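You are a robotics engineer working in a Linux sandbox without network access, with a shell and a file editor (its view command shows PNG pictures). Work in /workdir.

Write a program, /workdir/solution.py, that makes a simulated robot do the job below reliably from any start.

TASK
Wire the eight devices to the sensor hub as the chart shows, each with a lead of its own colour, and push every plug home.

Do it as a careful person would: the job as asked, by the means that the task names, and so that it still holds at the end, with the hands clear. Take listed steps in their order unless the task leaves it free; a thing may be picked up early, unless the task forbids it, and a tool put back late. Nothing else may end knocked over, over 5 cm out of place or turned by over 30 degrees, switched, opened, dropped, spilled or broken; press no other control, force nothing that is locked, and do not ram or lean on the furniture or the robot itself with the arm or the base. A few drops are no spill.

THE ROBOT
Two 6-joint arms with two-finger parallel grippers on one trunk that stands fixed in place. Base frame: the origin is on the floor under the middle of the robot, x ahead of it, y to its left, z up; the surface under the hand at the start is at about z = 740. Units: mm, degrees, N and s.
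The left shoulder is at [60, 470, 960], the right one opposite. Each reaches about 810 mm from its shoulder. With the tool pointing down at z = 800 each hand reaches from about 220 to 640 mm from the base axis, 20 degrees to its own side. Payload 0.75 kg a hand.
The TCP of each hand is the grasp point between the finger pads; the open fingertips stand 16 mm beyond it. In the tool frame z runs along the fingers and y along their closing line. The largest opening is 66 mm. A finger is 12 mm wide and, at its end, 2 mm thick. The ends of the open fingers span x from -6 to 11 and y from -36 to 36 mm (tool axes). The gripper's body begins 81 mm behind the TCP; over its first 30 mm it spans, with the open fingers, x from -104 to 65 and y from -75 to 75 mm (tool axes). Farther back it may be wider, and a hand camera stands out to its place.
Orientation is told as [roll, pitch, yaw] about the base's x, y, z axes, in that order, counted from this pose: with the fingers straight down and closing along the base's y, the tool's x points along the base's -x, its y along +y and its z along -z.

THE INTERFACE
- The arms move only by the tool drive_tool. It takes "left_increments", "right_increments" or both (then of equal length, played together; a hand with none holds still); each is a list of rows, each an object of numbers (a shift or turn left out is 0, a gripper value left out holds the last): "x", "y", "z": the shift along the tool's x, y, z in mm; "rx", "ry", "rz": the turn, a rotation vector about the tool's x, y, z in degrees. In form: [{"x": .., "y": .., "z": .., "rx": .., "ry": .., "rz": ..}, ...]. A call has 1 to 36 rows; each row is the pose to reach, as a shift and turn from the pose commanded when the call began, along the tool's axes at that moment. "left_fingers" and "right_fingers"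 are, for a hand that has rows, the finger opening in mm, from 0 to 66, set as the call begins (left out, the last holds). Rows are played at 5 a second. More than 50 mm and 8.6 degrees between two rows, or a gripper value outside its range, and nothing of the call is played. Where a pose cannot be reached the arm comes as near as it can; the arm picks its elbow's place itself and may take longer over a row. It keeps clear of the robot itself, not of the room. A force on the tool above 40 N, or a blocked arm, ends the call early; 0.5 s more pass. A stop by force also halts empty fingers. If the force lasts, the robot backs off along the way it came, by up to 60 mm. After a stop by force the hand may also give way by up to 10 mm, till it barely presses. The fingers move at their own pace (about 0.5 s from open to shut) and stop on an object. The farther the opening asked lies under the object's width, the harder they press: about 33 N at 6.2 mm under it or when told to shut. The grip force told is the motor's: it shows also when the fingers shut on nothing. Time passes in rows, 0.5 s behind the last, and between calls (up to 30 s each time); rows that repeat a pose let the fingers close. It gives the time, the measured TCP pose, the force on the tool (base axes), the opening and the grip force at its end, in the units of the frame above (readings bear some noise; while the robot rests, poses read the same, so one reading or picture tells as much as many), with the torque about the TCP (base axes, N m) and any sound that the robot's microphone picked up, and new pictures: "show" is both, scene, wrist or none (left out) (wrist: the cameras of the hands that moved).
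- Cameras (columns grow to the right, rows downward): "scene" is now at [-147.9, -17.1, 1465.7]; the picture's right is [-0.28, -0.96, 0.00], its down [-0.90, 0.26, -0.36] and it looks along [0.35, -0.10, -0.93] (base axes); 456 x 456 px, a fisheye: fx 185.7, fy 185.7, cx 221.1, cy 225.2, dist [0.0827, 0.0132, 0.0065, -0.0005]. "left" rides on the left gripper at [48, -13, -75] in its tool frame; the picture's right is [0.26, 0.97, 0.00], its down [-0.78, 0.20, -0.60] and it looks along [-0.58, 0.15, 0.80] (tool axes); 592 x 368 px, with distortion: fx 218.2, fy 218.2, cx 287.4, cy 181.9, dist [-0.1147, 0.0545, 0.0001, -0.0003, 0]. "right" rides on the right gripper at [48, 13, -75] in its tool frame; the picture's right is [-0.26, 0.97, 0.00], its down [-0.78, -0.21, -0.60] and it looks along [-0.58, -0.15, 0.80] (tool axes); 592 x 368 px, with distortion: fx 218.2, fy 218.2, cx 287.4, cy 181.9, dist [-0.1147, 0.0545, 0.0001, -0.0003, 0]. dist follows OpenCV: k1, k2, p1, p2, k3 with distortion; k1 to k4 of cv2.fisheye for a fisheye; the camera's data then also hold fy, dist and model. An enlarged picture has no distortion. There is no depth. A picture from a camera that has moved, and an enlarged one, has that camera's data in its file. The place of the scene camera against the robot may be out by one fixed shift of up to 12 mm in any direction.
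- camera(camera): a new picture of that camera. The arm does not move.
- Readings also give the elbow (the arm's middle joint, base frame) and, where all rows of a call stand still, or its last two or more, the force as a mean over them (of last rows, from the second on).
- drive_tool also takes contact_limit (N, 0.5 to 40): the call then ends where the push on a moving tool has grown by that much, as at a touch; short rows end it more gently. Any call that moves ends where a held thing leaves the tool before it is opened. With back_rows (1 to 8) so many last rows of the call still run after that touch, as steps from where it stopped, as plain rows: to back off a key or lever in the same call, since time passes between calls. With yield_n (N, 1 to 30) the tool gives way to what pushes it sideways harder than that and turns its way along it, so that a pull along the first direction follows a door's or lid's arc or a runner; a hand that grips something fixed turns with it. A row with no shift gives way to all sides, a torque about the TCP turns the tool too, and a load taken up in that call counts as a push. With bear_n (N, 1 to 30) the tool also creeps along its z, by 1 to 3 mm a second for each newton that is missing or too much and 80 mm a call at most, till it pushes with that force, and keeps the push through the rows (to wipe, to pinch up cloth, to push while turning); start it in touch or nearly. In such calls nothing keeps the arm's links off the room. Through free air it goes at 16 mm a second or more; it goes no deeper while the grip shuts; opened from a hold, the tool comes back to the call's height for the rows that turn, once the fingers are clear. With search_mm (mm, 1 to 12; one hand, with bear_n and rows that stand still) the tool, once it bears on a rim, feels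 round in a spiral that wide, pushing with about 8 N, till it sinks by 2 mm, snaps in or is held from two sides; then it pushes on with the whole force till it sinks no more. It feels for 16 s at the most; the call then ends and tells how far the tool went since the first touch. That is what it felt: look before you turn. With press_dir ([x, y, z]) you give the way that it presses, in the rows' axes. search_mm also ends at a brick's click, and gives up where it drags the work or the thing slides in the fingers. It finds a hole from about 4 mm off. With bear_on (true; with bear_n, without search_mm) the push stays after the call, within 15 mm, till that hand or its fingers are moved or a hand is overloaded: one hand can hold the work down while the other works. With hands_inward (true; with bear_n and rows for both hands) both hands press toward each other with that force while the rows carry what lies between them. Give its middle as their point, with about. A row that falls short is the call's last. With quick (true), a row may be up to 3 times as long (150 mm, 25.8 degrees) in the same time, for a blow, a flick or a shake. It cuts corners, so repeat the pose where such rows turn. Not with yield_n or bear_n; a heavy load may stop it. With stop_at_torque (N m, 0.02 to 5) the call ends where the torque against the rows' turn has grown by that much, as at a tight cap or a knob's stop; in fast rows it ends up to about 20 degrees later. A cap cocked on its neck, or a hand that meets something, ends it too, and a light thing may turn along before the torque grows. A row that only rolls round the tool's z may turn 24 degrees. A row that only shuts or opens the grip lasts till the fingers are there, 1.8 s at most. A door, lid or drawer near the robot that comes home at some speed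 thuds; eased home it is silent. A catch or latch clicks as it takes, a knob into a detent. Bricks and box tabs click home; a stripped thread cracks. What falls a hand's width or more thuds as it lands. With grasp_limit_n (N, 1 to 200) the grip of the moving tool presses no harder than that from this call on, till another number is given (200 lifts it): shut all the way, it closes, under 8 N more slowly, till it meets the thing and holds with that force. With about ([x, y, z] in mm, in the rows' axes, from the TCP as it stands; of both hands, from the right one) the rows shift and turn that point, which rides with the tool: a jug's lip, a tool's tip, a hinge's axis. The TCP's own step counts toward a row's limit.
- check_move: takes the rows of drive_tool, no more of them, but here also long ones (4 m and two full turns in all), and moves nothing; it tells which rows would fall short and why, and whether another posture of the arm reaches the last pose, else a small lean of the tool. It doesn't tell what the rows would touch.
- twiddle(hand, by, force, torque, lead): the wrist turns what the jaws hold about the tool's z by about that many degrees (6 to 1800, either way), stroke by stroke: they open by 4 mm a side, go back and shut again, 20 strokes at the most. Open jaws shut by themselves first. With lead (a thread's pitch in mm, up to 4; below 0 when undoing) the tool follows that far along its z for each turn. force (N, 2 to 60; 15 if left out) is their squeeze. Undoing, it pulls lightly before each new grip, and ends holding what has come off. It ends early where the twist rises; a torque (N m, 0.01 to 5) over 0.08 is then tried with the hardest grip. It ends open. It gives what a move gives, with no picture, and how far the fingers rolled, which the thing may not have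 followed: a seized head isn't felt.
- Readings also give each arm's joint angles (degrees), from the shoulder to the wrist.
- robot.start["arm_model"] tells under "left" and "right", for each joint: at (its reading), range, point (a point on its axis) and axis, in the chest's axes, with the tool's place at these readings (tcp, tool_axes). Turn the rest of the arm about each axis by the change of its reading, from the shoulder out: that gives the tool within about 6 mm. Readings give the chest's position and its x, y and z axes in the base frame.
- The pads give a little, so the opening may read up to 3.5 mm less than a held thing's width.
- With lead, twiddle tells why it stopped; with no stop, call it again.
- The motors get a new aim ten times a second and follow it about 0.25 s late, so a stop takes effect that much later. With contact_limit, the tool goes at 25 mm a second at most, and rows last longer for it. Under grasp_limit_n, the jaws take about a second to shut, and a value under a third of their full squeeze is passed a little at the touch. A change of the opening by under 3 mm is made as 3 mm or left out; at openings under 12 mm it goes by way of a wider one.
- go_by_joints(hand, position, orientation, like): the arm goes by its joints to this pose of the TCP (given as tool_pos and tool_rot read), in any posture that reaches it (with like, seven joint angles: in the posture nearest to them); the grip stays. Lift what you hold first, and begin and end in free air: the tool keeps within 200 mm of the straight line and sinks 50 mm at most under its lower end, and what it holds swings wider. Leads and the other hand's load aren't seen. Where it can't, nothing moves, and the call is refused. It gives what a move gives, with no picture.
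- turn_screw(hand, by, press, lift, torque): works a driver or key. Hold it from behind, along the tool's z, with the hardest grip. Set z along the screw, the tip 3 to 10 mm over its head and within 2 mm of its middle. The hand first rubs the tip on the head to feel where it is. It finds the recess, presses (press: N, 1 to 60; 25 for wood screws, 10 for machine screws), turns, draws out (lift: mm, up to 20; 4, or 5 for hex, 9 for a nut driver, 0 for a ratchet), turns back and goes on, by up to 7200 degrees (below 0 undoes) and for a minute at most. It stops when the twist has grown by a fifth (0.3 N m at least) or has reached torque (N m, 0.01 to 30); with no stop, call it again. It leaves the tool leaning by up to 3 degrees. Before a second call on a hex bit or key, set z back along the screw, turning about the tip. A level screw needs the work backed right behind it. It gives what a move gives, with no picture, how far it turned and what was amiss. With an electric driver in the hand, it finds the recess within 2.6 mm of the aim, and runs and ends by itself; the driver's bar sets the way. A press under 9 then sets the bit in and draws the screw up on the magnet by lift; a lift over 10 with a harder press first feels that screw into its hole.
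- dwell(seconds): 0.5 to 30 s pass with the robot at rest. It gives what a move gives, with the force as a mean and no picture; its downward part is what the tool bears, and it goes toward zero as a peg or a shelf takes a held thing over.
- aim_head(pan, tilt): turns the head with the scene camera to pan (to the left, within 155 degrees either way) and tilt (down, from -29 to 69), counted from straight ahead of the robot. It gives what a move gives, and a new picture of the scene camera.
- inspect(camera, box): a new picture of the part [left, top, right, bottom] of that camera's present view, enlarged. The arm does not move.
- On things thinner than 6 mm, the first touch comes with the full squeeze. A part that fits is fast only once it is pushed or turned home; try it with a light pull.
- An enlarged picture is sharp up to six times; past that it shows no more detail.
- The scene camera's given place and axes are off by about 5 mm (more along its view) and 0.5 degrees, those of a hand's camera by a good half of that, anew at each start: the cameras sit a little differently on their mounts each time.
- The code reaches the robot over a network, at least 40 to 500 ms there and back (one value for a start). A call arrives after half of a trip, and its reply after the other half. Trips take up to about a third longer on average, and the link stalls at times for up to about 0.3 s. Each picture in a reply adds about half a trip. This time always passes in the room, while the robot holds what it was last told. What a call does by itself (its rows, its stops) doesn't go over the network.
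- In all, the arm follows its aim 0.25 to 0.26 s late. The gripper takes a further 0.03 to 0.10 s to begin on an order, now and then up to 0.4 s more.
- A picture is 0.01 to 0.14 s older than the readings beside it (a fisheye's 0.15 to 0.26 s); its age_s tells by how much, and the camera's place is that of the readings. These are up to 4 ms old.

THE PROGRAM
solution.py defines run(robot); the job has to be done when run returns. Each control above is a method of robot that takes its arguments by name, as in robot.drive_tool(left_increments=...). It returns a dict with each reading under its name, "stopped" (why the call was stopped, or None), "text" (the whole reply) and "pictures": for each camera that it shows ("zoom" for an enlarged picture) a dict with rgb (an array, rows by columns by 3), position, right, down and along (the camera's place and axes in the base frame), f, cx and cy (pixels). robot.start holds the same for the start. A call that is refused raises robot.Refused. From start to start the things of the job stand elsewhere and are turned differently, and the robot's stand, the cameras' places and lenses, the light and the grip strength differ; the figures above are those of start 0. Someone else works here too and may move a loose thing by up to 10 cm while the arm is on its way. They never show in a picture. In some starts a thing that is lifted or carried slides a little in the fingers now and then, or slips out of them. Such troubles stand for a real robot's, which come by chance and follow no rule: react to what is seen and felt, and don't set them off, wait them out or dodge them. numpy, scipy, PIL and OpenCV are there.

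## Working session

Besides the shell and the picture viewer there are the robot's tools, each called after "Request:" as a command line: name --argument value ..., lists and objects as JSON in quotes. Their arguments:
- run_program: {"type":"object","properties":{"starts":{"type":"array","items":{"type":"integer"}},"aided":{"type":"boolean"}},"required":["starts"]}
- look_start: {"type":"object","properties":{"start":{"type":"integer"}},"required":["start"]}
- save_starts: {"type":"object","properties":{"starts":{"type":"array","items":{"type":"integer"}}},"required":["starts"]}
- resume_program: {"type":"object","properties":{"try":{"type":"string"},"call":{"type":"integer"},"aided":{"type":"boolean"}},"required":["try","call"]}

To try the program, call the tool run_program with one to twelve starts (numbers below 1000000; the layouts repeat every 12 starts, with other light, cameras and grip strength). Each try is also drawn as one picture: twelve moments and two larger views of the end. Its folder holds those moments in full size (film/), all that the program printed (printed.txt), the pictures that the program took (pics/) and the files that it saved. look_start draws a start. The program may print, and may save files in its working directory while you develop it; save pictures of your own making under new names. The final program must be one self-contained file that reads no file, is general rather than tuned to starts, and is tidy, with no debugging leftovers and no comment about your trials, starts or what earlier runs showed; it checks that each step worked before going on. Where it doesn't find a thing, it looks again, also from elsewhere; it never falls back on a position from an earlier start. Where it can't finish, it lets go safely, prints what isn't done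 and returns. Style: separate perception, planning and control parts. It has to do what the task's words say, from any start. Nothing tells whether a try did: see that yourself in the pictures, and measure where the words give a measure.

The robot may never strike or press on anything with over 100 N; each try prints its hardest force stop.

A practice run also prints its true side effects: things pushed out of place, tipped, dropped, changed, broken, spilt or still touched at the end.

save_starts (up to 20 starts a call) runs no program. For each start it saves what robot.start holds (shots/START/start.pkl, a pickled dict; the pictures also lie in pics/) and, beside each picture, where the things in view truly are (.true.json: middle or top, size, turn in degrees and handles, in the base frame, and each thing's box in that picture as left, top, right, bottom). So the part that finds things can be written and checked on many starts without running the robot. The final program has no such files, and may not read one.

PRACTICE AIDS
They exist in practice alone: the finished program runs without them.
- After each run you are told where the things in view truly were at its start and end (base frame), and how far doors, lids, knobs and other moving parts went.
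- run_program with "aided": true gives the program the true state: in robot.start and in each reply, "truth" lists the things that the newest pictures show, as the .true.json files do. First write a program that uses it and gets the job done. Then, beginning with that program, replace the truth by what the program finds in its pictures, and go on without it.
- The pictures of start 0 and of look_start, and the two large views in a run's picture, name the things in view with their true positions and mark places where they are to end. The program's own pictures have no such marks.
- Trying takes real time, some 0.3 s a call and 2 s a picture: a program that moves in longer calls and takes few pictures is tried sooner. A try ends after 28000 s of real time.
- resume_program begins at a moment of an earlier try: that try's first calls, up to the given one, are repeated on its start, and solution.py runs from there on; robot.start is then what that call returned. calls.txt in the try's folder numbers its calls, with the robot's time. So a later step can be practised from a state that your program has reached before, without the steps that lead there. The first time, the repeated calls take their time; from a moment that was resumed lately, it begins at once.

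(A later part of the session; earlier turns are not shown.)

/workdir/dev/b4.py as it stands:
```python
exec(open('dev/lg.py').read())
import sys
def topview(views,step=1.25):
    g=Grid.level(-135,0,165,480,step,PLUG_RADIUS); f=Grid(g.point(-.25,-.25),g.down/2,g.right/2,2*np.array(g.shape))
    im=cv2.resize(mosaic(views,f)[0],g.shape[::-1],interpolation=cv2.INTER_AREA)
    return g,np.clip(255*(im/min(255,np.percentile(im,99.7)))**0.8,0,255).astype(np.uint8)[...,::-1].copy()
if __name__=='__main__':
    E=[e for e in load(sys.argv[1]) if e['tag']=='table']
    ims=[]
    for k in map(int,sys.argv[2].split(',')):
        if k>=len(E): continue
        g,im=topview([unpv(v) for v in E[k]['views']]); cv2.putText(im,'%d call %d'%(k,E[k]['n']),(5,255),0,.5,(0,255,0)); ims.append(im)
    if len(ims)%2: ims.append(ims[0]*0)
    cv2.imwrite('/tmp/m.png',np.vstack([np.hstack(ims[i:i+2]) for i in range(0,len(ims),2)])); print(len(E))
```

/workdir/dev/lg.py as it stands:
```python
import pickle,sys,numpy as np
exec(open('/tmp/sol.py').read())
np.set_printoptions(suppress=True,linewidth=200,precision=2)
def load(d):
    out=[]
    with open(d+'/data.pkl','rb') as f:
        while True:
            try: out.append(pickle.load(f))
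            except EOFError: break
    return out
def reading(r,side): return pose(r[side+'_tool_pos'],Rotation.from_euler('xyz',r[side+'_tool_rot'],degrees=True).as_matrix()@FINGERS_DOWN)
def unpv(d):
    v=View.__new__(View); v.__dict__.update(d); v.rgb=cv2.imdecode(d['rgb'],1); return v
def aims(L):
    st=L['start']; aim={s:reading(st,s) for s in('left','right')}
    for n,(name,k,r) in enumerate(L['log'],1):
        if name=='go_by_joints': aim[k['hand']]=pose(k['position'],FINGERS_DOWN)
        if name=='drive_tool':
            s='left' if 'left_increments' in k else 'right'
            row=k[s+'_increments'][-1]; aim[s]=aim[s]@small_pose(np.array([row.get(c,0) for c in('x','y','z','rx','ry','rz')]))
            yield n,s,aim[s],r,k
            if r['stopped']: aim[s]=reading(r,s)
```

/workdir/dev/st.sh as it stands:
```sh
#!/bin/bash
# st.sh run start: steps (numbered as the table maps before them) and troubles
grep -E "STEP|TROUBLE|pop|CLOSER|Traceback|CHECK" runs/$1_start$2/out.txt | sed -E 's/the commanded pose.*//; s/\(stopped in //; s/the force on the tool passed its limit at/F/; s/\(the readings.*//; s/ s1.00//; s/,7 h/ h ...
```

View /tmp/m.png

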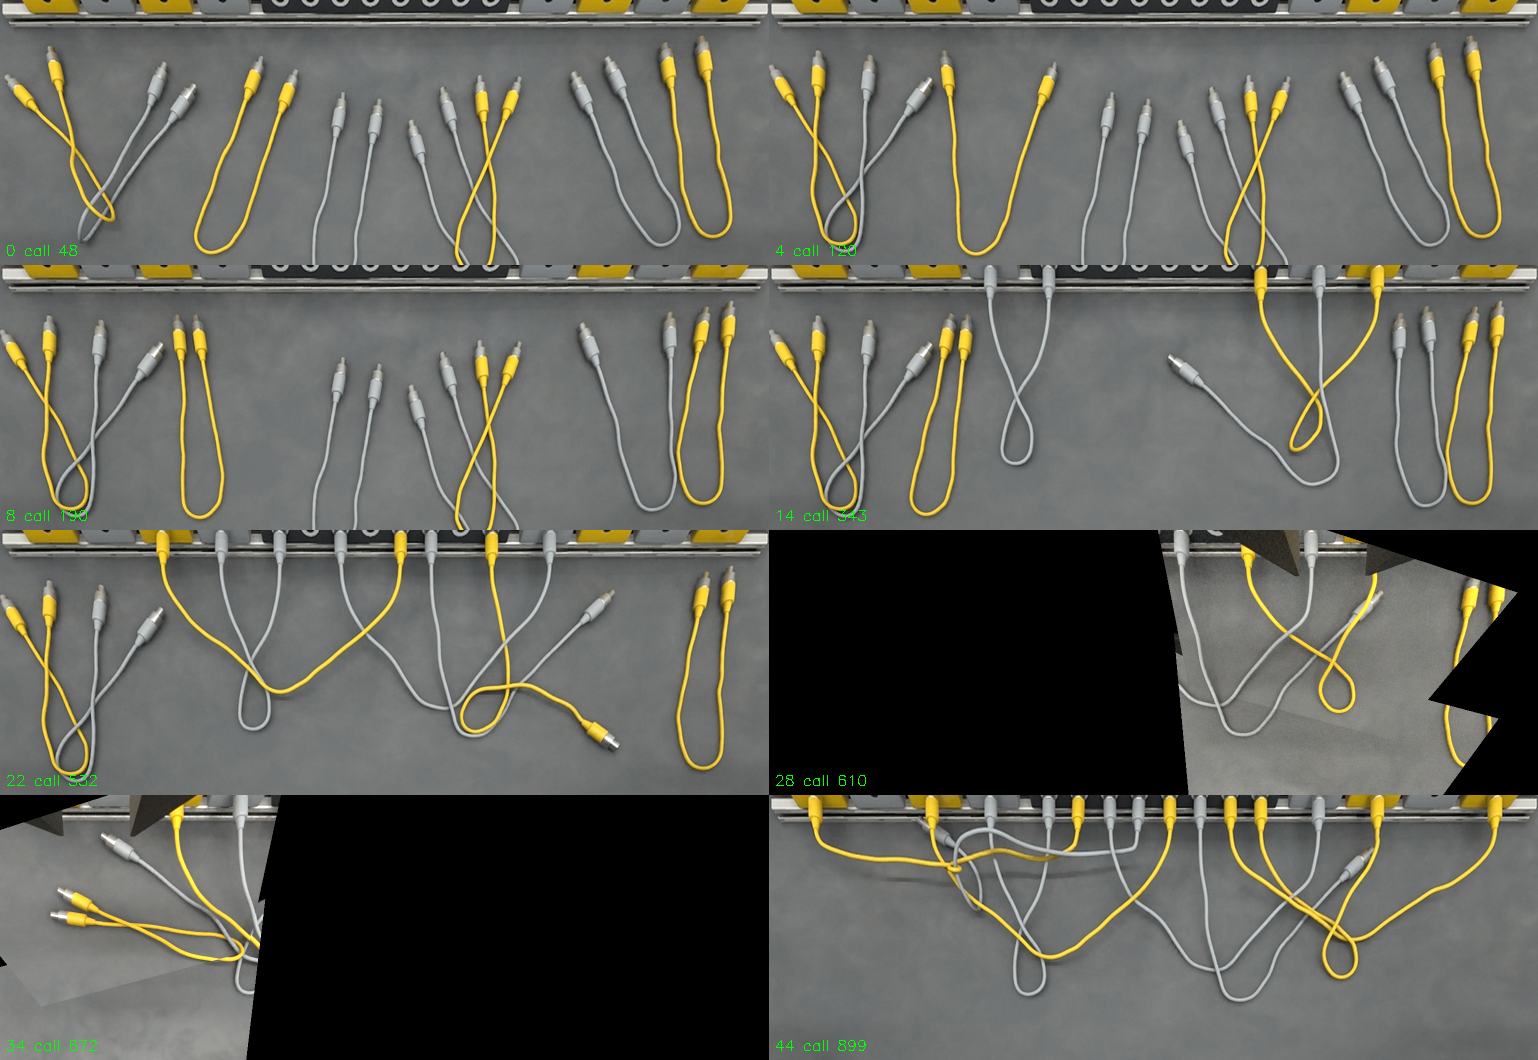

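```bash
cd /workdir && for s in 53 52; do echo == $s; bash dev/st.sh 020 $s | cut -c1-110; done; python dev/b4.py runs/020_start53 0,8,12,16,20,26
```

```text
== 53
#0 48 1 L(-111,402 h9 s0.83) -> (-110,452 h21) l10 r0/0 hz 0.0 c0.0 
#1 66 1 L(-93,378 h9 s0.82) -> (-100,412 h15) l10 r0/0 hz 0.0 c0.0 
#2 84 2 L(-48,280 h-0 s0.87) -> (-70,368 h26) l26 r0/0 hz 0.0 c0.8 
#3 103 2 L(-45,245 h-1 s0.86) -> (-60,324 h23) spot -22 draw 0 l18 r0/0 hz 0.0 c1.7 
#4 122 3 L(-76,196 h-10 s0.88) -> (-70,280 h14) l18 r0/0 hz 0.0 c0.1 
#5 140 3 L(-74,155 h-12 s0.82) -> (-70,240 h9) l18 r0/0 hz 0.0 c0.1 
#6 159 8 R(-130,-406 h-19 s0.83) -> (-110,-436 h-23) l10 r0/0 hz 0.0 c0.0 
#7 178 7 R(-63,-282 h1 s0.84) -> (-70,-352 h-19) spot -9 draw 0 l18 r0/0 hz 0.0 c1.1 
#8 196 4 L(-142,62 h19 s0.82) -> 195.0 l25 r0/0 hz 0.0 c0.0 
#9 222 4 L(-129,-6 h-41 s0.71) -> 126.0 l25 r0/-8 hz 1.2 c1.3 
#10 249 6 R(-138,-180 h31 s0.84) -> -265.0 l22 r-8/0 hz 0.0 c1.8 
#11 278 6 R(-146,-118 h51 s0.86) -> -126.0 l22 r0/0 hz 0.0 c0.2 
#12 305 5 R(-94,-88 h-19 s0.76) -> -195.0 l25 r0/0 hz 0.0 c0.0 
#13 334 5 R(-80,-32 h38 s0.74) -> 54.0 l25 r0/35 hz 0.0 c2.7 
     354 TROUBLE the right arm was stopped row 3 (right hand): F 40 N 
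     356 TROUBLE the right arm was stopped row 3 (right hand): F 40 N 
#14 364 5 R(-51,44 h18 s0.52) -> 54.0 l25 r0/35 hz 0.0 c2.7 LODGED
     386 TROUBLE the right arm was stopped row 3 (right hand): F 40 N 
#15 394 3 L(-70,238 h8 s0.82) -> -18.0 l28 r0/-35 hz 0.0 c3.9 
#16 422 3 L(-88,264 h48 s0.84) -> 265.0 l25 r0/0 hz 0.0 c0.0 
#17 449 7 R(-51,-352 h-41 s0.83) -> -335.0 l25 r0/0 hz 0.0 c0.0 
#18 477 7 R(-46,-346 h-19 s0.53) -> -54.0 spot 0 draw 34 l32 r-8/0 hz 0.0 c3.6 
     479 TROUBLE a plug is not where it was seen
#19 486 7 R(-66,-340 h-29 s0.51) -> -54.0 spot 0 draw 34 l36 r0/0 hz 1.2 c4.3 
     488 TROUBLE a plug is not where it was seen
     495 CLOSER -343.0
#20 500 7 R(-70,-322 h159 s0.53) -> (-170,-464 h-50) spot 15 draw 122 l18 r0/0 hz 3.9 c8.4 
     510 TROUBLE the fingers missed a plug
     517 CLOSER -344.5
#21 522 7 R(-75,-324 h159 s0.54) -> (-210,-320 h-50) spot 11 draw 0 l0 r0/0 hz 8.0 c9.7 
     531 TROUBLE the fingers missed a plug
#22 538 2 L(-50,317 h20 s0.87) -> 18.0 l28 r0/-29 hz 0.0 c2.0 
#23 564 2 L(-48,320 h60 s0.86) -> 335.0 l25 r-8/0 hz 0.0 c1.8 
     597 TROUBLE a plug has shifted in the fingers
#24 606 2 L(-48,318 h51 s0.88) -> 335.0 l25 r-8/0 hz 2.0 c3.8 
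#25 637 1 L(-90,407 h19 s0.88) -> 90.0 l25 r0/-16 hz 0.0 c0.4 
#26 663 1 L(-68,386 h62 s0.81) -> 405.0 l28 r0/0 hz 0.0 c0.9 
#27 694 8 R(-94,-398 h-19 s0.89) -> -90.0 l22 r0/0 hz 0.0 c0.4 
#28 721 8 R(-86,-402 h-60 s0.90) -> -405.0 l25 r0/0 hz 0.0 c0.1 
#29 747 7 R(-24,-271 h33 s0.51) -> (-110,-392 h-50) spot -43 draw 54 l18 r-8/0 hz 5.2 c12.5 
#30 767 7 R(-96,-402 h-30 s0.85) -> -54.0 l25 r0/8 hz 0.0 c0.1 
== 52
#0 48 1 L(-111,382 h20 s0.89) -> (-120,452 h37) l10 r0/0 hz 0.0 c0.0 
#1 66 1 L(-86,350 h10 s0.91) -> (-100,412 h25) l10 r0/0 hz 0.0 c0.0 
#2 84 2 L(-98,234 h-30 s0.83) -> (-90,368 h15) l10 r0/0 hz 0.0 c0.0 
#3 102 3 L(-122,176 h-19 s0.86) -> (-110,280 h13) l10 r0/0 hz 0.0 c0.0 
#4 120 3 L(-114,148 h-20 s0.90) -> (-100,240 h8) l10 r0/0 hz 0.0 c0.0 
     129 TROUBLE the left arm was stopped row 6 (left hand): the held thing left the tool; 
#5 137 3 L(-114,150 h-19 s0.86) -> (-110,240 h9) spot -9 draw 0 l10 r0/0 hz 0.0 c1.0 
#6 155 8 R(-141,-409 h-19 s0.85) -> (-120,-436 h-23) l10 r0/0 hz 0.0 c0.0 
#7 172 7 R(-63,-246 h11 s0.83) -> (-70,-352 h-20) spot -9 draw 0 l18 r0/0 hz 0.0 c1.1 
#8 190 7 R(-52,-217 h11 s0.86) -> (-60,-308 h-17) l26 r0/0 hz 0.0 c0.8 
#9 208 4 L(-138,72 h-20 s0.87) -> 195.0 l25 r0/0 hz 0.0 c0.0 
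#10 234 4 L(-130,30 h-62 s0.79) -> 126.0 l25 r0/0 hz 0.0 c0.1 
#11 260 6 R(-96,-142 h-11 s0.83) -> -265.0 l25 r0/0 hz 0.0 c0.0 
#12 287 6 R(-78,-91 h31 s0.84) -> -126.0 l25 r0/0 hz 0.0 c0.0 
#13 314 5 R(-66,-28 h-10 s0.67) -> (-100,-196 h-42) spot -44 draw 0 l10 r0/0 hz 0.4 c2.6 
#14 333 5 R(-58,-2 h11 s0.80) -> 54.0 l28 r0/35 hz 0.0 c2.9 
#15 360 5 R(-106,-196 h-51 s0.81) -> -195.0 l25 r0/0 hz 0.0 c0.0 
#16 387 3 L(-100,245 h19 s0.83) -> -18.0 l28 r0/-35 hz 0.0 c3.7 
#17 414 3 L(-90,252 h40 s0.91) -> 265.0 l25 r0/0 hz 0.0 c0.0 
#18 441 7 R(-57,-308 h-11 s0.81) -> -54.0 l25 r0/8 hz 0.0 c0.2 
#19 466 7 R(-58,-307 h-40 s0.88) -> -335.0 l25 r0/0 hz 0.0 c0.0 
     478 TROUBLE a plug has shifted in the fingers
#20 487 7 R(-56,-310 h-50 s0.84) -> -335.0 l25 r8/0 hz 2.0 c3.8 
     499 TROUBLE a plug has shifted in the fingers
#21 508 7 R(-62,-304 h-50 s0.82) -> (-100,-336 h-50) spot -9 draw 0 l10 r8/0 hz 0.0 c2.8 
#22 526 7 R(-104,-334 h-69 s0.79) -> -335.0 l25 r0/0 hz 0.0 c0.0 
#23 553 2 L(-81,314 h1 s0.76) -> 18.0 l28 r0/-29 hz 0.0 c1.9 
#24 580 2 L(-24,236 h32 s0.73) -> (-120,336 h50) spot -22 draw 0 l26 r-8/0 hz 5.8 c9.9 
#25 597 2 L(-132,340 h98 s0.77) -> 335.0 l25 r0/0 hz 0.0 c0.0 
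     607 TROUBLE the left arm was stopped row 7 (left hand): the held thing left the tool; 
#26 615 2 L(-93,316 h81 s0.80) -> 335.0 l25 r0/0 hz 0.0 c0.0 
#27 641 8 R(-102,-385 h-11 s0.85) -> -90.0 l19 r0/8 hz 0.0 c1.0 
#28 667 8 R(-88,-406 h-69 s0.88) -> -405.0 l25 r0/0 hz 0.0 c0.1 
#29 694 1 L(-98,410 h30 s0.91) -> 90.0 l25 r0/-16 hz 0.0 c0.4 
#30 720 1 L(-116,377 h70 s0.88) -> 405.0 l25 r0/0 hz 0.0 c0.0 
34
```

View /tmp/m.png

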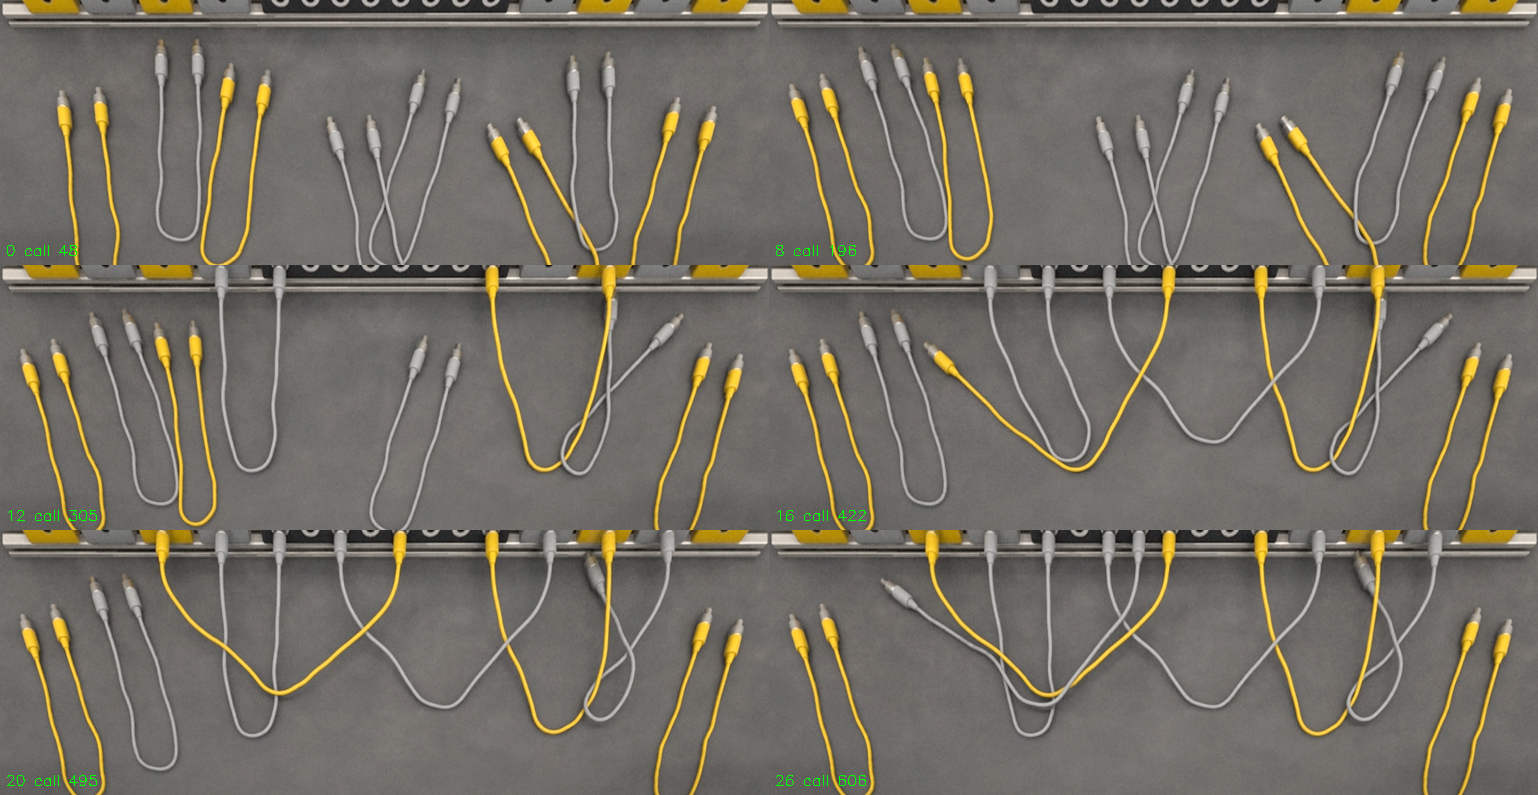

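```bash
cd /workdir && ls runs/020_start53/pics | head -5; python - <<'E'
import cv2,json,numpy as np
im=cv2.imread('runs/020_start53/pics/001_scene.png'); print(im.shape); print(json.load(open('runs/020_start53/pics/001_scene.json')))
im=np.clip(255*(im/255.)**.6,0,255).astype(np.uint8)
cv2.imwrite('/tmp/m.png',cv2.resize(im[130:430],None,fx=3,fy=3,interpolation=cv2.INTER_CUBIC))
E
```

```text
000_left.json
000_left.png
000_right.json
000_right.png
000_scene.json[ WARN:0@0.017] global loadsave.cpp:275 findDecoder imread_('runs/020_start53/pics/001_scene.png'): can't open/read file: check file path/integrity
Traceback (most recent call last):
  File "<stdin>", line 2, in <module>
AttributeError: 'NoneType' object has no attribute 'shape'
```

View /tmp/m.png

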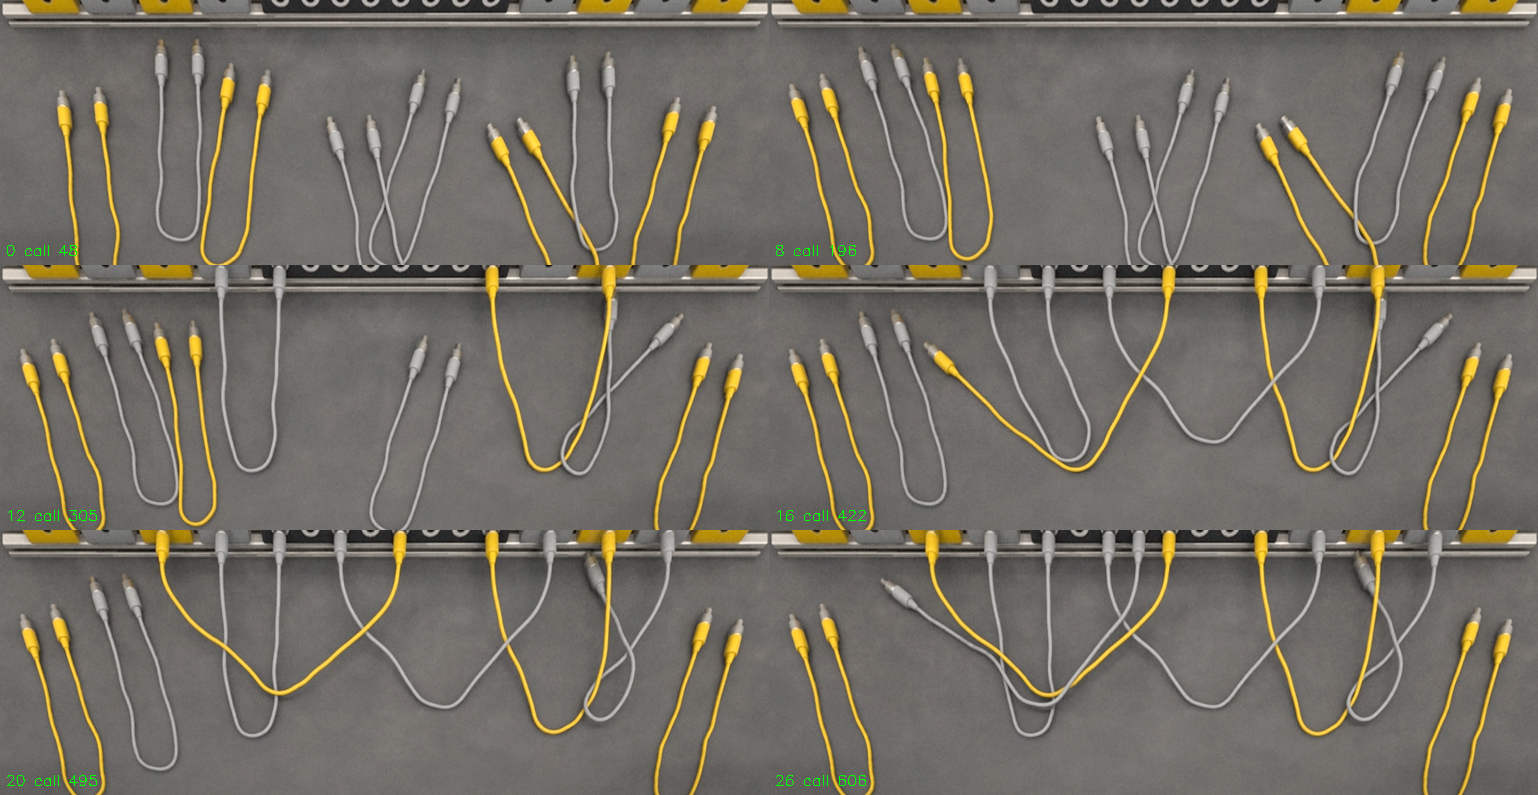

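```bash
cd /workdir && cat src/10_geometry.py src/15_arm.py
```

```text
# ======================================================================================
# Geometry
# ======================================================================================

def turn(vector):
    """Rotation matrix of a rotation vector in degrees."""
    return cv2.Rodrigues(np.radians(np.asarray(vector, float)))[0]


def turn_vector(matrix):
    return Rotation.from_matrix(matrix).as_rotvec(degrees=True)


def pose(position=(0, 0, 0), rotation=np.eye(3)):
    result = np.eye(4)
    result[:3, :3], result[:3, 3] = rotation, position
    return result


def small_pose(values):
    """Pose of three shifts and a rotation vector."""
    return pose(values[:3], turn(values[3:6]))


def inverse(frame):
    return pose(-frame[:3, :3].T @ frame[:3, 3], frame[:3, :3].T)


def apply(frame, points):
    return np.asarray(points, float) @ frame[:3, :3].T + frame[:3, 3]


def shifted(frame, shift):
    return pose(frame[:3, 3] + shift, frame[:3, :3])


def difference(goal, frame):
    """Shift and rotation vector that lead from a pose to the goal."""
    return np.r_[goal[:3, 3] - frame[:3, 3], turn_vector(goal[:3, :3] @ frame[:3, :3].T)]


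def unit(vectors):
    return vectors / np.maximum(np.linalg.norm(vectors, axis=-1, keepdims=True), 1e-9)


def wrap(angle):
    return (angle + 180.0) % 360.0 - 180.0


def direction(heading):
    angle = np.radians(heading)
    return np.stack([np.cos(angle), np.sin(angle), 0.0 * angle], -1)


def heading_of(vectors):
    return np.degrees(np.arctan2(vectors[..., 1], vectors[..., 0]))


FINGERS_DOWN = np.diag([-1.0, 1.0, -1.0])


def tool_rotation(heading=0.0, lean=0.0, roll=0.0):
    """Fingers down, leaning towards the heading and rolled about it."""
    return turn(heading * Z) @ turn(roll * X) @ turn(-lean * Y) @ FINGERS_DOWN


class Grid:
    """A raster on a plane: pixel (row, column) lies at corner + row * down + column * right."""

    def __init__(self, corner, down, right, shape):
        self.corner, self.down, self.right = (np.array(v, float) for v in (corner, down, right))
        self.shape = tuple(int(round(n)) for n in shape)

    @classmethod
    def upright(cls, y, z, half_width, half_height, step, x=0.0):
        """On a plane parallel to the rack's face, as seen from the robot."""
        return cls((x, y + half_width, z + half_height), -step * Z, -step * Y,
                   (2 * half_height / step + 1, 2 * half_width / step + 1))

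    @classmethod
    def level(cls, x, y, half_depth, half_width, step, z):
        """On a level plane, as seen from above."""
        return cls((x + half_depth, y + half_width, z), -step * X, -step * Y,
                   (2 * half_depth / step + 1, 2 * half_width / step + 1))

    def point(self, row, column):
        return self.corner + np.multiply.outer(row, self.down) + np.multiply.outer(column, self.right)

    def points(self):
        return self.point(*np.indices(self.shape))

    def pixel(self, points):
        offset = np.asarray(points) - self.corner
        return tuple(offset @ axis / (axis @ axis) for axis in (self.down, self.right))


class View:
    """A picture with the lens and the pose of its camera."""

    def __init__(self, picture):
        self.rgb = np.asarray(picture['rgb'])
        self.focal = np.array([picture['f'], picture.get('fy', picture['f'])], float)
        self.centre = np.array([picture['cx'], picture['cy']], float)
        self.model, self.dist = picture.get('model'), picture.get('dist')
        axes = np.array([picture['right'], picture['down'], picture['along']], float).T
        self.pose = pose(picture['position'], Rotation.from_matrix(axes).as_matrix())

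    @property
    def eye(self):
        return self.pose[:3, 3]

    def moved(self, frame):
        view = copy.copy(self)
        view.pose = frame @ self.pose
        return view

    def project(self, points):
        local = apply(inverse(self.pose), points)
        flat = local[..., :2] / np.maximum(local[..., 2:], 1e-3)
        square = (flat ** 2).sum(-1, keepdims=True)
        if self.model == 'fisheye':
            angle = np.arctan(np.sqrt(square))
            bent = angle * np.polyval([*self.dist[3::-1], 1.0], angle ** 2)
            flat = unit(flat) * bent
        elif self.dist is not None:
            k1, k2, p1, p2, k3 = self.dist
            square = np.minimum(square, 4.0)
            skew = np.array([p2, p1])
            flat = flat * (np.polyval([k3, k2, k1, 1.0], square) + 2 * flat @ skew[:, None]) + square * skew
        return flat * self.focal + self.centre

    def rays(self, pixels):
        """Directions of sight in an enlarged picture, which has no distortion."""
        flat = (np.asarray(pixels, float) - self.centre) / self.focal
        return unit(np.concatenate([flat, np.ones_like(flat[..., :1])], -1) @ self.pose[:3, :3].T)

    def contains(self, pixels, margin=2):
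        return ((pixels > margin) & (pixels < np.array(self.rgb.shape[1::-1]) - 1 - margin)).all(-1)

    def sample(self, points):
        """Colours at a raster of points, and which of them are in the picture."""
        pixels = self.project(points).astype(np.float32)
        return cv2.remap(self.rgb, pixels, None, cv2.INTER_CUBIC), self.contains(pixels)


def mosaic(views, grid):
    """The pictures laid onto a grid, later ones on top, and which part of it they cover."""
    points = grid.points()
    image, seen = np.zeros(grid.shape + (3,), np.uint8), np.zeros(grid.shape, bool)
    for view in views:
        colours, inside = view.sample(points)
        image[inside] = colours[inside]
        seen |= inside
    return image, seen


def peak(scores):
    """Row and column of the maximum to a fraction of a pixel, and its score (0 at the border)."""
    row, column = np.unravel_index(scores.argmax(), scores.shape)
    if not (0 < row < scores.shape[0] - 1 and 0 < column < scores.shape[1] - 1):
        return row, column, 0.0

    def vertex(before, top, after):
        return (after - before) / (2 * (2 * top - before - after) + 1e-9)

    return (row + vertex(*scores[row - 1:row + 2, column]),
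            column + vertex(*scores[row, column - 1:column + 2]), float(scores[row, column]))


def tone(image):
    """Brightness, compressed so that dark and light parts show alike contrast."""
    return np.sqrt(0.3 * image.max(-1) + 0.7 * image.min(-1) + 4.0).astype(np.float32)


def yellowness(colours):
    red, green, blue = np.moveaxis(np.asarray(colours, np.float32), -1, 0)
    return (np.minimum(red, 1.3 * green) - blue) / (red + 10.0)


def colour_name(colours):
    return 'yellow' if np.median(yellowness(colours)) > 0.4 else 'grey'


class Kinematics:
    """An arm's six joints as its readings tell them, in the base frame."""

    def __init__(self, model, chest):
        self.used = [j for j, axis in enumerate(model['axis']) if np.any(axis)]
        self.home, self.limits = (np.array(model[key], float)[self.used] for key in ('at', 'range'))
        self.points = apply(chest, np.array(model['point'])[self.used])
        self.axes = unit(np.array(model['axis'], float)[self.used]) @ chest[:3, :3].T
        axes = Rotation.from_matrix(np.array(model['tool_axes']).T).as_matrix()
        self.tool = chest @ pose(model['tcp'], axes)

    def chain(self, joints):
        """The tool's pose, and a point and the axis of each joint."""
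        frame, points, axes = np.eye(4), [], []
        for point, axis, angle in zip(self.points, self.axes, joints - self.home):
            points.append(apply(frame, point))
            axes.append(frame[:3, :3] @ axis)
            rotation = turn(axis * angle)
            frame = frame @ pose(point - rotation @ point, rotation)
        return frame @ self.tool, np.array(points), np.array(axes)

    def forward(self, joints):
        return self.chain(joints)[0]

    def jacobian(self, joints):
        """Shift and turn of the tool for a degree of each joint."""
        tool, points, axes = self.chain(joints)
        return np.c_[np.radians(np.cross(axes, tool[:3, 3] - points)), axes].T

    def solve(self, goal, joints):
        """The joint angles near the given ones that reach the goal, or None."""
        for _ in range(80):
            step = np.linalg.solve(self.jacobian(joints), difference(goal, self.forward(joints)))
            largest = np.abs(step).max()
            joints = joints + step * min(1.0, 10.0 / max(largest, 1e-9))
            if largest < 1e-3:
                return joints
        return None

    def loads(self, joints):
        """The lever with which the weight beyond each joint turns it, as a part of the upper arm's length."""
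        tool, points, axes = self.chain(joints)
        hand = apply(tool, (0, 0, -110))
        middles = np.array([hand, (points[2] + hand) / 2, (points[3] + hand) / 2, hand, hand, hand])
        return (np.cross(middles - points, -Z) * axes).sum(1) / np.linalg.norm(self.points[2] - self.points[1])


class Calibration:
    """Where a hand truly is in the rack frame for given joint readings.

    The readings are out by an offset and a sag of each joint. These, the camera's seat on
    the hand and the place of the base are fitted to what the hand's camera sees of the rack.
    """
    SPREAD = np.r_[[2.0] * 6, [1.0] * 6, [3.0] * 3, [0.3] * 3, 12, 12, 1.0, 0.1, 0.1, 1.0]

    def __init__(self, kinematics, base, mount):
        self.kinematics, self.given_base, self.given_mount = kinematics, base, mount
        self.sights = []
        self._set(np.zeros(len(self.SPREAD)))

    def _set(self, values):
        self.values, self.offset, self.sag = values, values[:6], values[6:12]
        self.mount = self.given_mount @ small_pose(values[12:18])
        self.base = small_pose(values[18:]) @ self.given_base

    def _errors(self, joints):
        return self.offset + self.sag * self.kinematics.loads(joints)

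    def tool(self, joints):
        return self.base @ self.kinematics.forward(joints + self._errors(joints))

    def joints(self, tool, near):
        """The joint readings at which the hand has this true pose, or None."""
        true = self.kinematics.solve(inverse(self.base) @ tool, near + self._errors(near))
        return None if true is None else true - self._errors(true - self._errors(true))

    def posture(self, tool):
        """For a tool pose: the reach from shoulder to wrist, the wrist's bend, its downward part and its twist."""
        _, shoulder, elbow, _, wrist, _ = self.kinematics.points
        upper, lower = np.linalg.norm(elbow - shoulder), np.linalg.norm(wrist - elbow)
        span = apply(tool @ inverse(self.kinematics.tool), wrist) - apply(self.base, shoulder)
        reach, outward = np.linalg.norm(span), unit(span)
        up = unit(Z - outward * outward[2])
        cos = min((lower ** 2 + reach ** 2 - upper ** 2) / (2 * lower * reach), 1.0)
        sin = math.sqrt(1 - cos ** 2)
        along, below = tool[:3, 2] @ (cos * outward - sin * up), tool[:3, 2] @ (-sin * outward - cos * up)
        twist = heading_of(np.cross(tool[:3, 1], Z)) - heading_of(span)
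        return reach, math.degrees(math.acos(along)), math.degrees(math.atan2(below, along)), twist

    def place(self, view, joints):
        """The view of the hand's camera at these joint readings, in the rack frame."""
        given = self.kinematics.forward(joints) @ self.given_mount
        return view.moved(self.tool(joints) @ self.mount @ inverse(given))

    def fit(self):
        def errors(values):
            self._set(values)
            misses = [(self.place(v, q).project(p) - uv).ravel() / 0.6 for v, q, p, uv in self.sights]
            return np.concatenate(misses + [values / self.SPREAD])

        self._set(least_squares(errors, self.values, loss='soft_l1', x_scale=self.SPREAD).x)
```

```bash
cd /workdir; wc -l src/*.py; cat src/00_head.py src/10_geometry.py src/15_arm.py
```

```text
   47 src/00_head.py
  183 src/10_geometry.py
  103 src/15_arm.py
  173 src/20_rack.py
  343 src/25_leads.py
  147 src/28_close.py
  288 src/30_plan.py
  441 src/40_control.py
  131 src/50_job.py
 1856 total
"""Wires the eight devices to the sensor hub as the chart shows.

Lengths are in mm, angles in degrees, poses are 4x4 matrices. Unless said otherwise,
places are in the rack frame, which the head camera finds anew in every run: its origin
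lies on the table under the middle of the rack's face, x points into the rack, z up.
"""
import contextlib
import copy
import itertools
import math
from dataclasses import dataclass, replace

import cv2
import numpy as np
from scipy import ndimage
from scipy.optimize import least_squares, linear_sum_assignment
from scipy.spatial import cKDTree
from scipy.spatial.transform import Rotation

# Dimensions of the equipment.
TABLE_Z = 740.0
SOCKET_Z = 42.0
DEVICE_Y = (405.0, 335.0, 265.0, 195.0, -195.0, -265.0, -335.0, -405.0)
PORT_Y = tuple(126.0 - 36.0 * k for k in range(8))
HOLE_RADIUS = 5.05
RING_RADIUS = 10.5

# A plug's outline as (place along its axis from the middle, radius); the tip is last.
PLUG_OUTLINE = np.array([(-27.5, 3.0), (-16.6, 5.1), (-16.5, 6.0), (-15.0, 7.45), (6.3, 7.45),
                         (6.5, 7.2), (17.5, 7.2), (17.6, 4.3), (27.5, 4.3)])
PLUG_HALF = 27.5
PLUG_RADIUS = 7.45
SEAT_DEPTH = 10.0
CABLE_RADIUS = 2.2
CABLE_LENGTH = 408.0

X, Y, Z = np.eye(3)


class Trouble(Exception):
    """A step did not work out."""


class NoPlug(Trouble):
    """A close look did not show the plug that was expected."""


# ======================================================================================
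# Geometry
# ======================================================================================

def turn(vector):
    """Rotation matrix of a rotation vector in degrees."""
    return cv2.Rodrigues(np.radians(np.asarray(vector, float)))[0]


def turn_vector(matrix):
    return Rotation.from_matrix(matrix).as_rotvec(degrees=True)


def pose(position=(0, 0, 0), rotation=np.eye(3)):
    result = np.eye(4)
    result[:3, :3], result[:3, 3] = rotation, position
    return result


def small_pose(values):
    """Pose of three shifts and a rotation vector."""
    return pose(values[:3], turn(values[3:6]))


def inverse(frame):
    return pose(-frame[:3, :3].T @ frame[:3, 3], frame[:3, :3].T)


def apply(frame, points):
    return np.asarray(points, float) @ frame[:3, :3].T + frame[:3, 3]


def shifted(frame, shift):
    return pose(frame[:3, 3] + shift, frame[:3, :3])


def difference(goal, frame):
    """Shift and rotation vector that lead from a pose to the goal."""
    return np.r_[goal[:3, 3] - frame[:3, 3], turn_vector(goal[:3, :3] @ frame[:3, :3].T)]


def unit(vectors):
    return vectors / np.maximum(np.linalg.norm(vectors, axis=-1, keepdims=True), 1e-9)


def wrap(angle):
    return (angle + 180.0) % 360.0 - 180.0


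def direction(heading):
    angle = np.radians(heading)
    return np.stack([np.cos(angle), np.sin(angle), 0.0 * angle], -1)


def heading_of(vectors):
    return np.degrees(np.arctan2(vectors[..., 1], vectors[..., 0]))


FINGERS_DOWN = np.diag([-1.0, 1.0, -1.0])


def tool_rotation(heading=0.0, lean=0.0, roll=0.0):
    """Fingers down, leaning towards the heading and rolled about it."""
    return turn(heading * Z) @ turn(roll * X) @ turn(-lean * Y) @ FINGERS_DOWN


class Grid:
    """A raster on a plane: pixel (row, column) lies at corner + row * down + column * right."""

    def __init__(self, corner, down, right, shape):
        self.corner, self.down, self.right = (np.array(v, float) for v in (corner, down, right))
        self.shape = tuple(int(round(n)) for n in shape)

    @classmethod
    def upright(cls, y, z, half_width, half_height, step, x=0.0):
        """On a plane parallel to the rack's face, as seen from the robot."""
        return cls((x, y + half_width, z + half_height), -step * Z, -step * Y,
                   (2 * half_height / step + 1, 2 * half_width / step + 1))

    @classmethod
    def level(cls, x, y, half_depth, half_width, step, z):
        """On a level plane, as seen from above."""
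        return cls((x + half_depth, y + half_width, z), -step * X, -step * Y,
                   (2 * half_depth / step + 1, 2 * half_width / step + 1))

    def point(self, row, column):
        return self.corner + np.multiply.outer(row, self.down) + np.multiply.outer(column, self.right)

    def points(self):
        return self.point(*np.indices(self.shape))

    def pixel(self, points):
        offset = np.asarray(points) - self.corner
        return tuple(offset @ axis / (axis @ axis) for axis in (self.down, self.right))


class View:
    """A picture with the lens and the pose of its camera."""

    def __init__(self, picture):
        self.rgb = np.asarray(picture['rgb'])
        self.focal = np.array([picture['f'], picture.get('fy', picture['f'])], float)
        self.centre = np.array([picture['cx'], picture['cy']], float)
        self.model, self.dist = picture.get('model'), picture.get('dist')
        axes = np.array([picture['right'], picture['down'], picture['along']], float).T
        self.pose = pose(picture['position'], Rotation.from_matrix(axes).as_matrix())

    @property
    def eye(self):
        return self.pose[:3, 3]

    def moved(self, frame):
        view = copy.copy(self)
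        view.pose = frame @ self.pose
        return view

    def project(self, points):
        local = apply(inverse(self.pose), points)
        flat = local[..., :2] / np.maximum(local[..., 2:], 1e-3)
        square = (flat ** 2).sum(-1, keepdims=True)
        if self.model == 'fisheye':
            angle = np.arctan(np.sqrt(square))
            bent = angle * np.polyval([*self.dist[3::-1], 1.0], angle ** 2)
            flat = unit(flat) * bent
        elif self.dist is not None:
            k1, k2, p1, p2, k3 = self.dist
            square = np.minimum(square, 4.0)
            skew = np.array([p2, p1])
            flat = flat * (np.polyval([k3, k2, k1, 1.0], square) + 2 * flat @ skew[:, None]) + square * skew
        return flat * self.focal + self.centre

    def rays(self, pixels):
        """Directions of sight in an enlarged picture, which has no distortion."""
        flat = (np.asarray(pixels, float) - self.centre) / self.focal
        return unit(np.concatenate([flat, np.ones_like(flat[..., :1])], -1) @ self.pose[:3, :3].T)

    def contains(self, pixels, margin=2):
        return ((pixels > margin) & (pixels < np.array(self.rgb.shape[1::-1]) - 1 - margin)).all(-1)

    def sample(self, points):
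        """Colours at a raster of points, and which of them are in the picture."""
        pixels = self.project(points).astype(np.float32)
        return cv2.remap(self.rgb, pixels, None, cv2.INTER_CUBIC), self.contains(pixels)


def mosaic(views, grid):
    """The pictures laid onto a grid, later ones on top, and which part of it they cover."""
    points = grid.points()
    image, seen = np.zeros(grid.shape + (3,), np.uint8), np.zeros(grid.shape, bool)
    for view in views:
        colours, inside = view.sample(points)
        image[inside] = colours[inside]
        seen |= inside
    return image, seen


def peak(scores):
    """Row and column of the maximum to a fraction of a pixel, and its score (0 at the border)."""
    row, column = np.unravel_index(scores.argmax(), scores.shape)
    if not (0 < row < scores.shape[0] - 1 and 0 < column < scores.shape[1] - 1):
        return row, column, 0.0

    def vertex(before, top, after):
        return (after - before) / (2 * (2 * top - before - after) + 1e-9)

    return (row + vertex(*scores[row - 1:row + 2, column]),
            column + vertex(*scores[row, column - 1:column + 2]), float(scores[row, column]))


def tone(image):
    """Brightness, compressed so that dark and light parts show alike contrast."""
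    return np.sqrt(0.3 * image.max(-1) + 0.7 * image.min(-1) + 4.0).astype(np.float32)


def yellowness(colours):
    red, green, blue = np.moveaxis(np.asarray(colours, np.float32), -1, 0)
    return (np.minimum(red, 1.3 * green) - blue) / (red + 10.0)


def colour_name(colours):
    return 'yellow' if np.median(yellowness(colours)) > 0.4 else 'grey'


class Kinematics:
    """An arm's six joints as its readings tell them, in the base frame."""

    def __init__(self, model, chest):
        self.used = [j for j, axis in enumerate(model['axis']) if np.any(axis)]
        self.home, self.limits = (np.array(model[key], float)[self.used] for key in ('at', 'range'))
        self.points = apply(chest, np.array(model['point'])[self.used])
        self.axes = unit(np.array(model['axis'], float)[self.used]) @ chest[:3, :3].T
        axes = Rotation.from_matrix(np.array(model['tool_axes']).T).as_matrix()
        self.tool = chest @ pose(model['tcp'], axes)

    def chain(self, joints):
        """The tool's pose, and a point and the axis of each joint."""
        frame, points, axes = np.eye(4), [], []
        for point, axis, angle in zip(self.points, self.axes, joints - self.home):
            points.append(apply(frame, point))
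            axes.append(frame[:3, :3] @ axis)
            rotation = turn(axis * angle)
            frame = frame @ pose(point - rotation @ point, rotation)
        return frame @ self.tool, np.array(points), np.array(axes)

    def forward(self, joints):
        return self.chain(joints)[0]

    def jacobian(self, joints):
        """Shift and turn of the tool for a degree of each joint."""
        tool, points, axes = self.chain(joints)
        return np.c_[np.radians(np.cross(axes, tool[:3, 3] - points)), axes].T

    def solve(self, goal, joints):
        """The joint angles near the given ones that reach the goal, or None."""
        for _ in range(80):
            step = np.linalg.solve(self.jacobian(joints), difference(goal, self.forward(joints)))
            largest = np.abs(step).max()
            joints = joints + step * min(1.0, 10.0 / max(largest, 1e-9))
            if largest < 1e-3:
                return joints
        return None

    def loads(self, joints):
        """The lever with which the weight beyond each joint turns it, as a part of the upper arm's length."""
        tool, points, axes = self.chain(joints)
        hand = apply(tool, (0, 0, -110))
        middles = np.array([hand, (points[2] + hand) / 2, (points[3] + hand) / 2, hand, hand, hand])
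        return (np.cross(middles - points, -Z) * axes).sum(1) / np.linalg.norm(self.points[2] - self.points[1])


class Calibration:
    """Where a hand truly is in the rack frame for given joint readings.

    The readings are out by an offset and a sag of each joint. These, the camera's seat on
    the hand and the place of the base are fitted to what the hand's camera sees of the rack.
    """
    SPREAD = np.r_[[2.0] * 6, [1.0] * 6, [3.0] * 3, [0.3] * 3, 12, 12, 1.0, 0.1, 0.1, 1.0]

    def __init__(self, kinematics, base, mount):
        self.kinematics, self.given_base, self.given_mount = kinematics, base, mount
        self.sights = []
        self._set(np.zeros(len(self.SPREAD)))

    def _set(self, values):
        self.values, self.offset, self.sag = values, values[:6], values[6:12]
        self.mount = self.given_mount @ small_pose(values[12:18])
        self.base = small_pose(values[18:]) @ self.given_base

    def _errors(self, joints):
        return self.offset + self.sag * self.kinematics.loads(joints)

    def tool(self, joints):
        return self.base @ self.kinematics.forward(joints + self._errors(joints))

    def joints(self, tool, near):
        """The joint readings at which the hand has this true pose, or None."""
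        true = self.kinematics.solve(inverse(self.base) @ tool, near + self._errors(near))
        return None if true is None else true - self._errors(true - self._errors(true))

    def posture(self, tool):
        """For a tool pose: the reach from shoulder to wrist, the wrist's bend, its downward part and its twist."""
        _, shoulder, elbow, _, wrist, _ = self.kinematics.points
        upper, lower = np.linalg.norm(elbow - shoulder), np.linalg.norm(wrist - elbow)
        span = apply(tool @ inverse(self.kinematics.tool), wrist) - apply(self.base, shoulder)
        reach, outward = np.linalg.norm(span), unit(span)
        up = unit(Z - outward * outward[2])
        cos = min((lower ** 2 + reach ** 2 - upper ** 2) / (2 * lower * reach), 1.0)
        sin = math.sqrt(1 - cos ** 2)
        along, below = tool[:3, 2] @ (cos * outward - sin * up), tool[:3, 2] @ (-sin * outward - cos * up)
        twist = heading_of(np.cross(tool[:3, 1], Z)) - heading_of(span)
        return reach, math.degrees(math.acos(along)), math.degrees(math.atan2(below, along)), twist

    def place(self, view, joints):
        """The view of the hand's camera at these joint readings, in the rack frame."""
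        given = self.kinematics.forward(joints) @ self.given_mount
        return view.moved(self.tool(joints) @ self.mount @ inverse(given))

    def fit(self):
        def errors(values):
            self._set(values)
            misses = [(self.place(v, q).project(p) - uv).ravel() / 0.6 for v, q, p, uv in self.sights]
            return np.concatenate(misses + [values / self.SPREAD])

        self._set(least_squares(errors, self.values, loss='soft_l1', x_scale=self.SPREAD).x)
```

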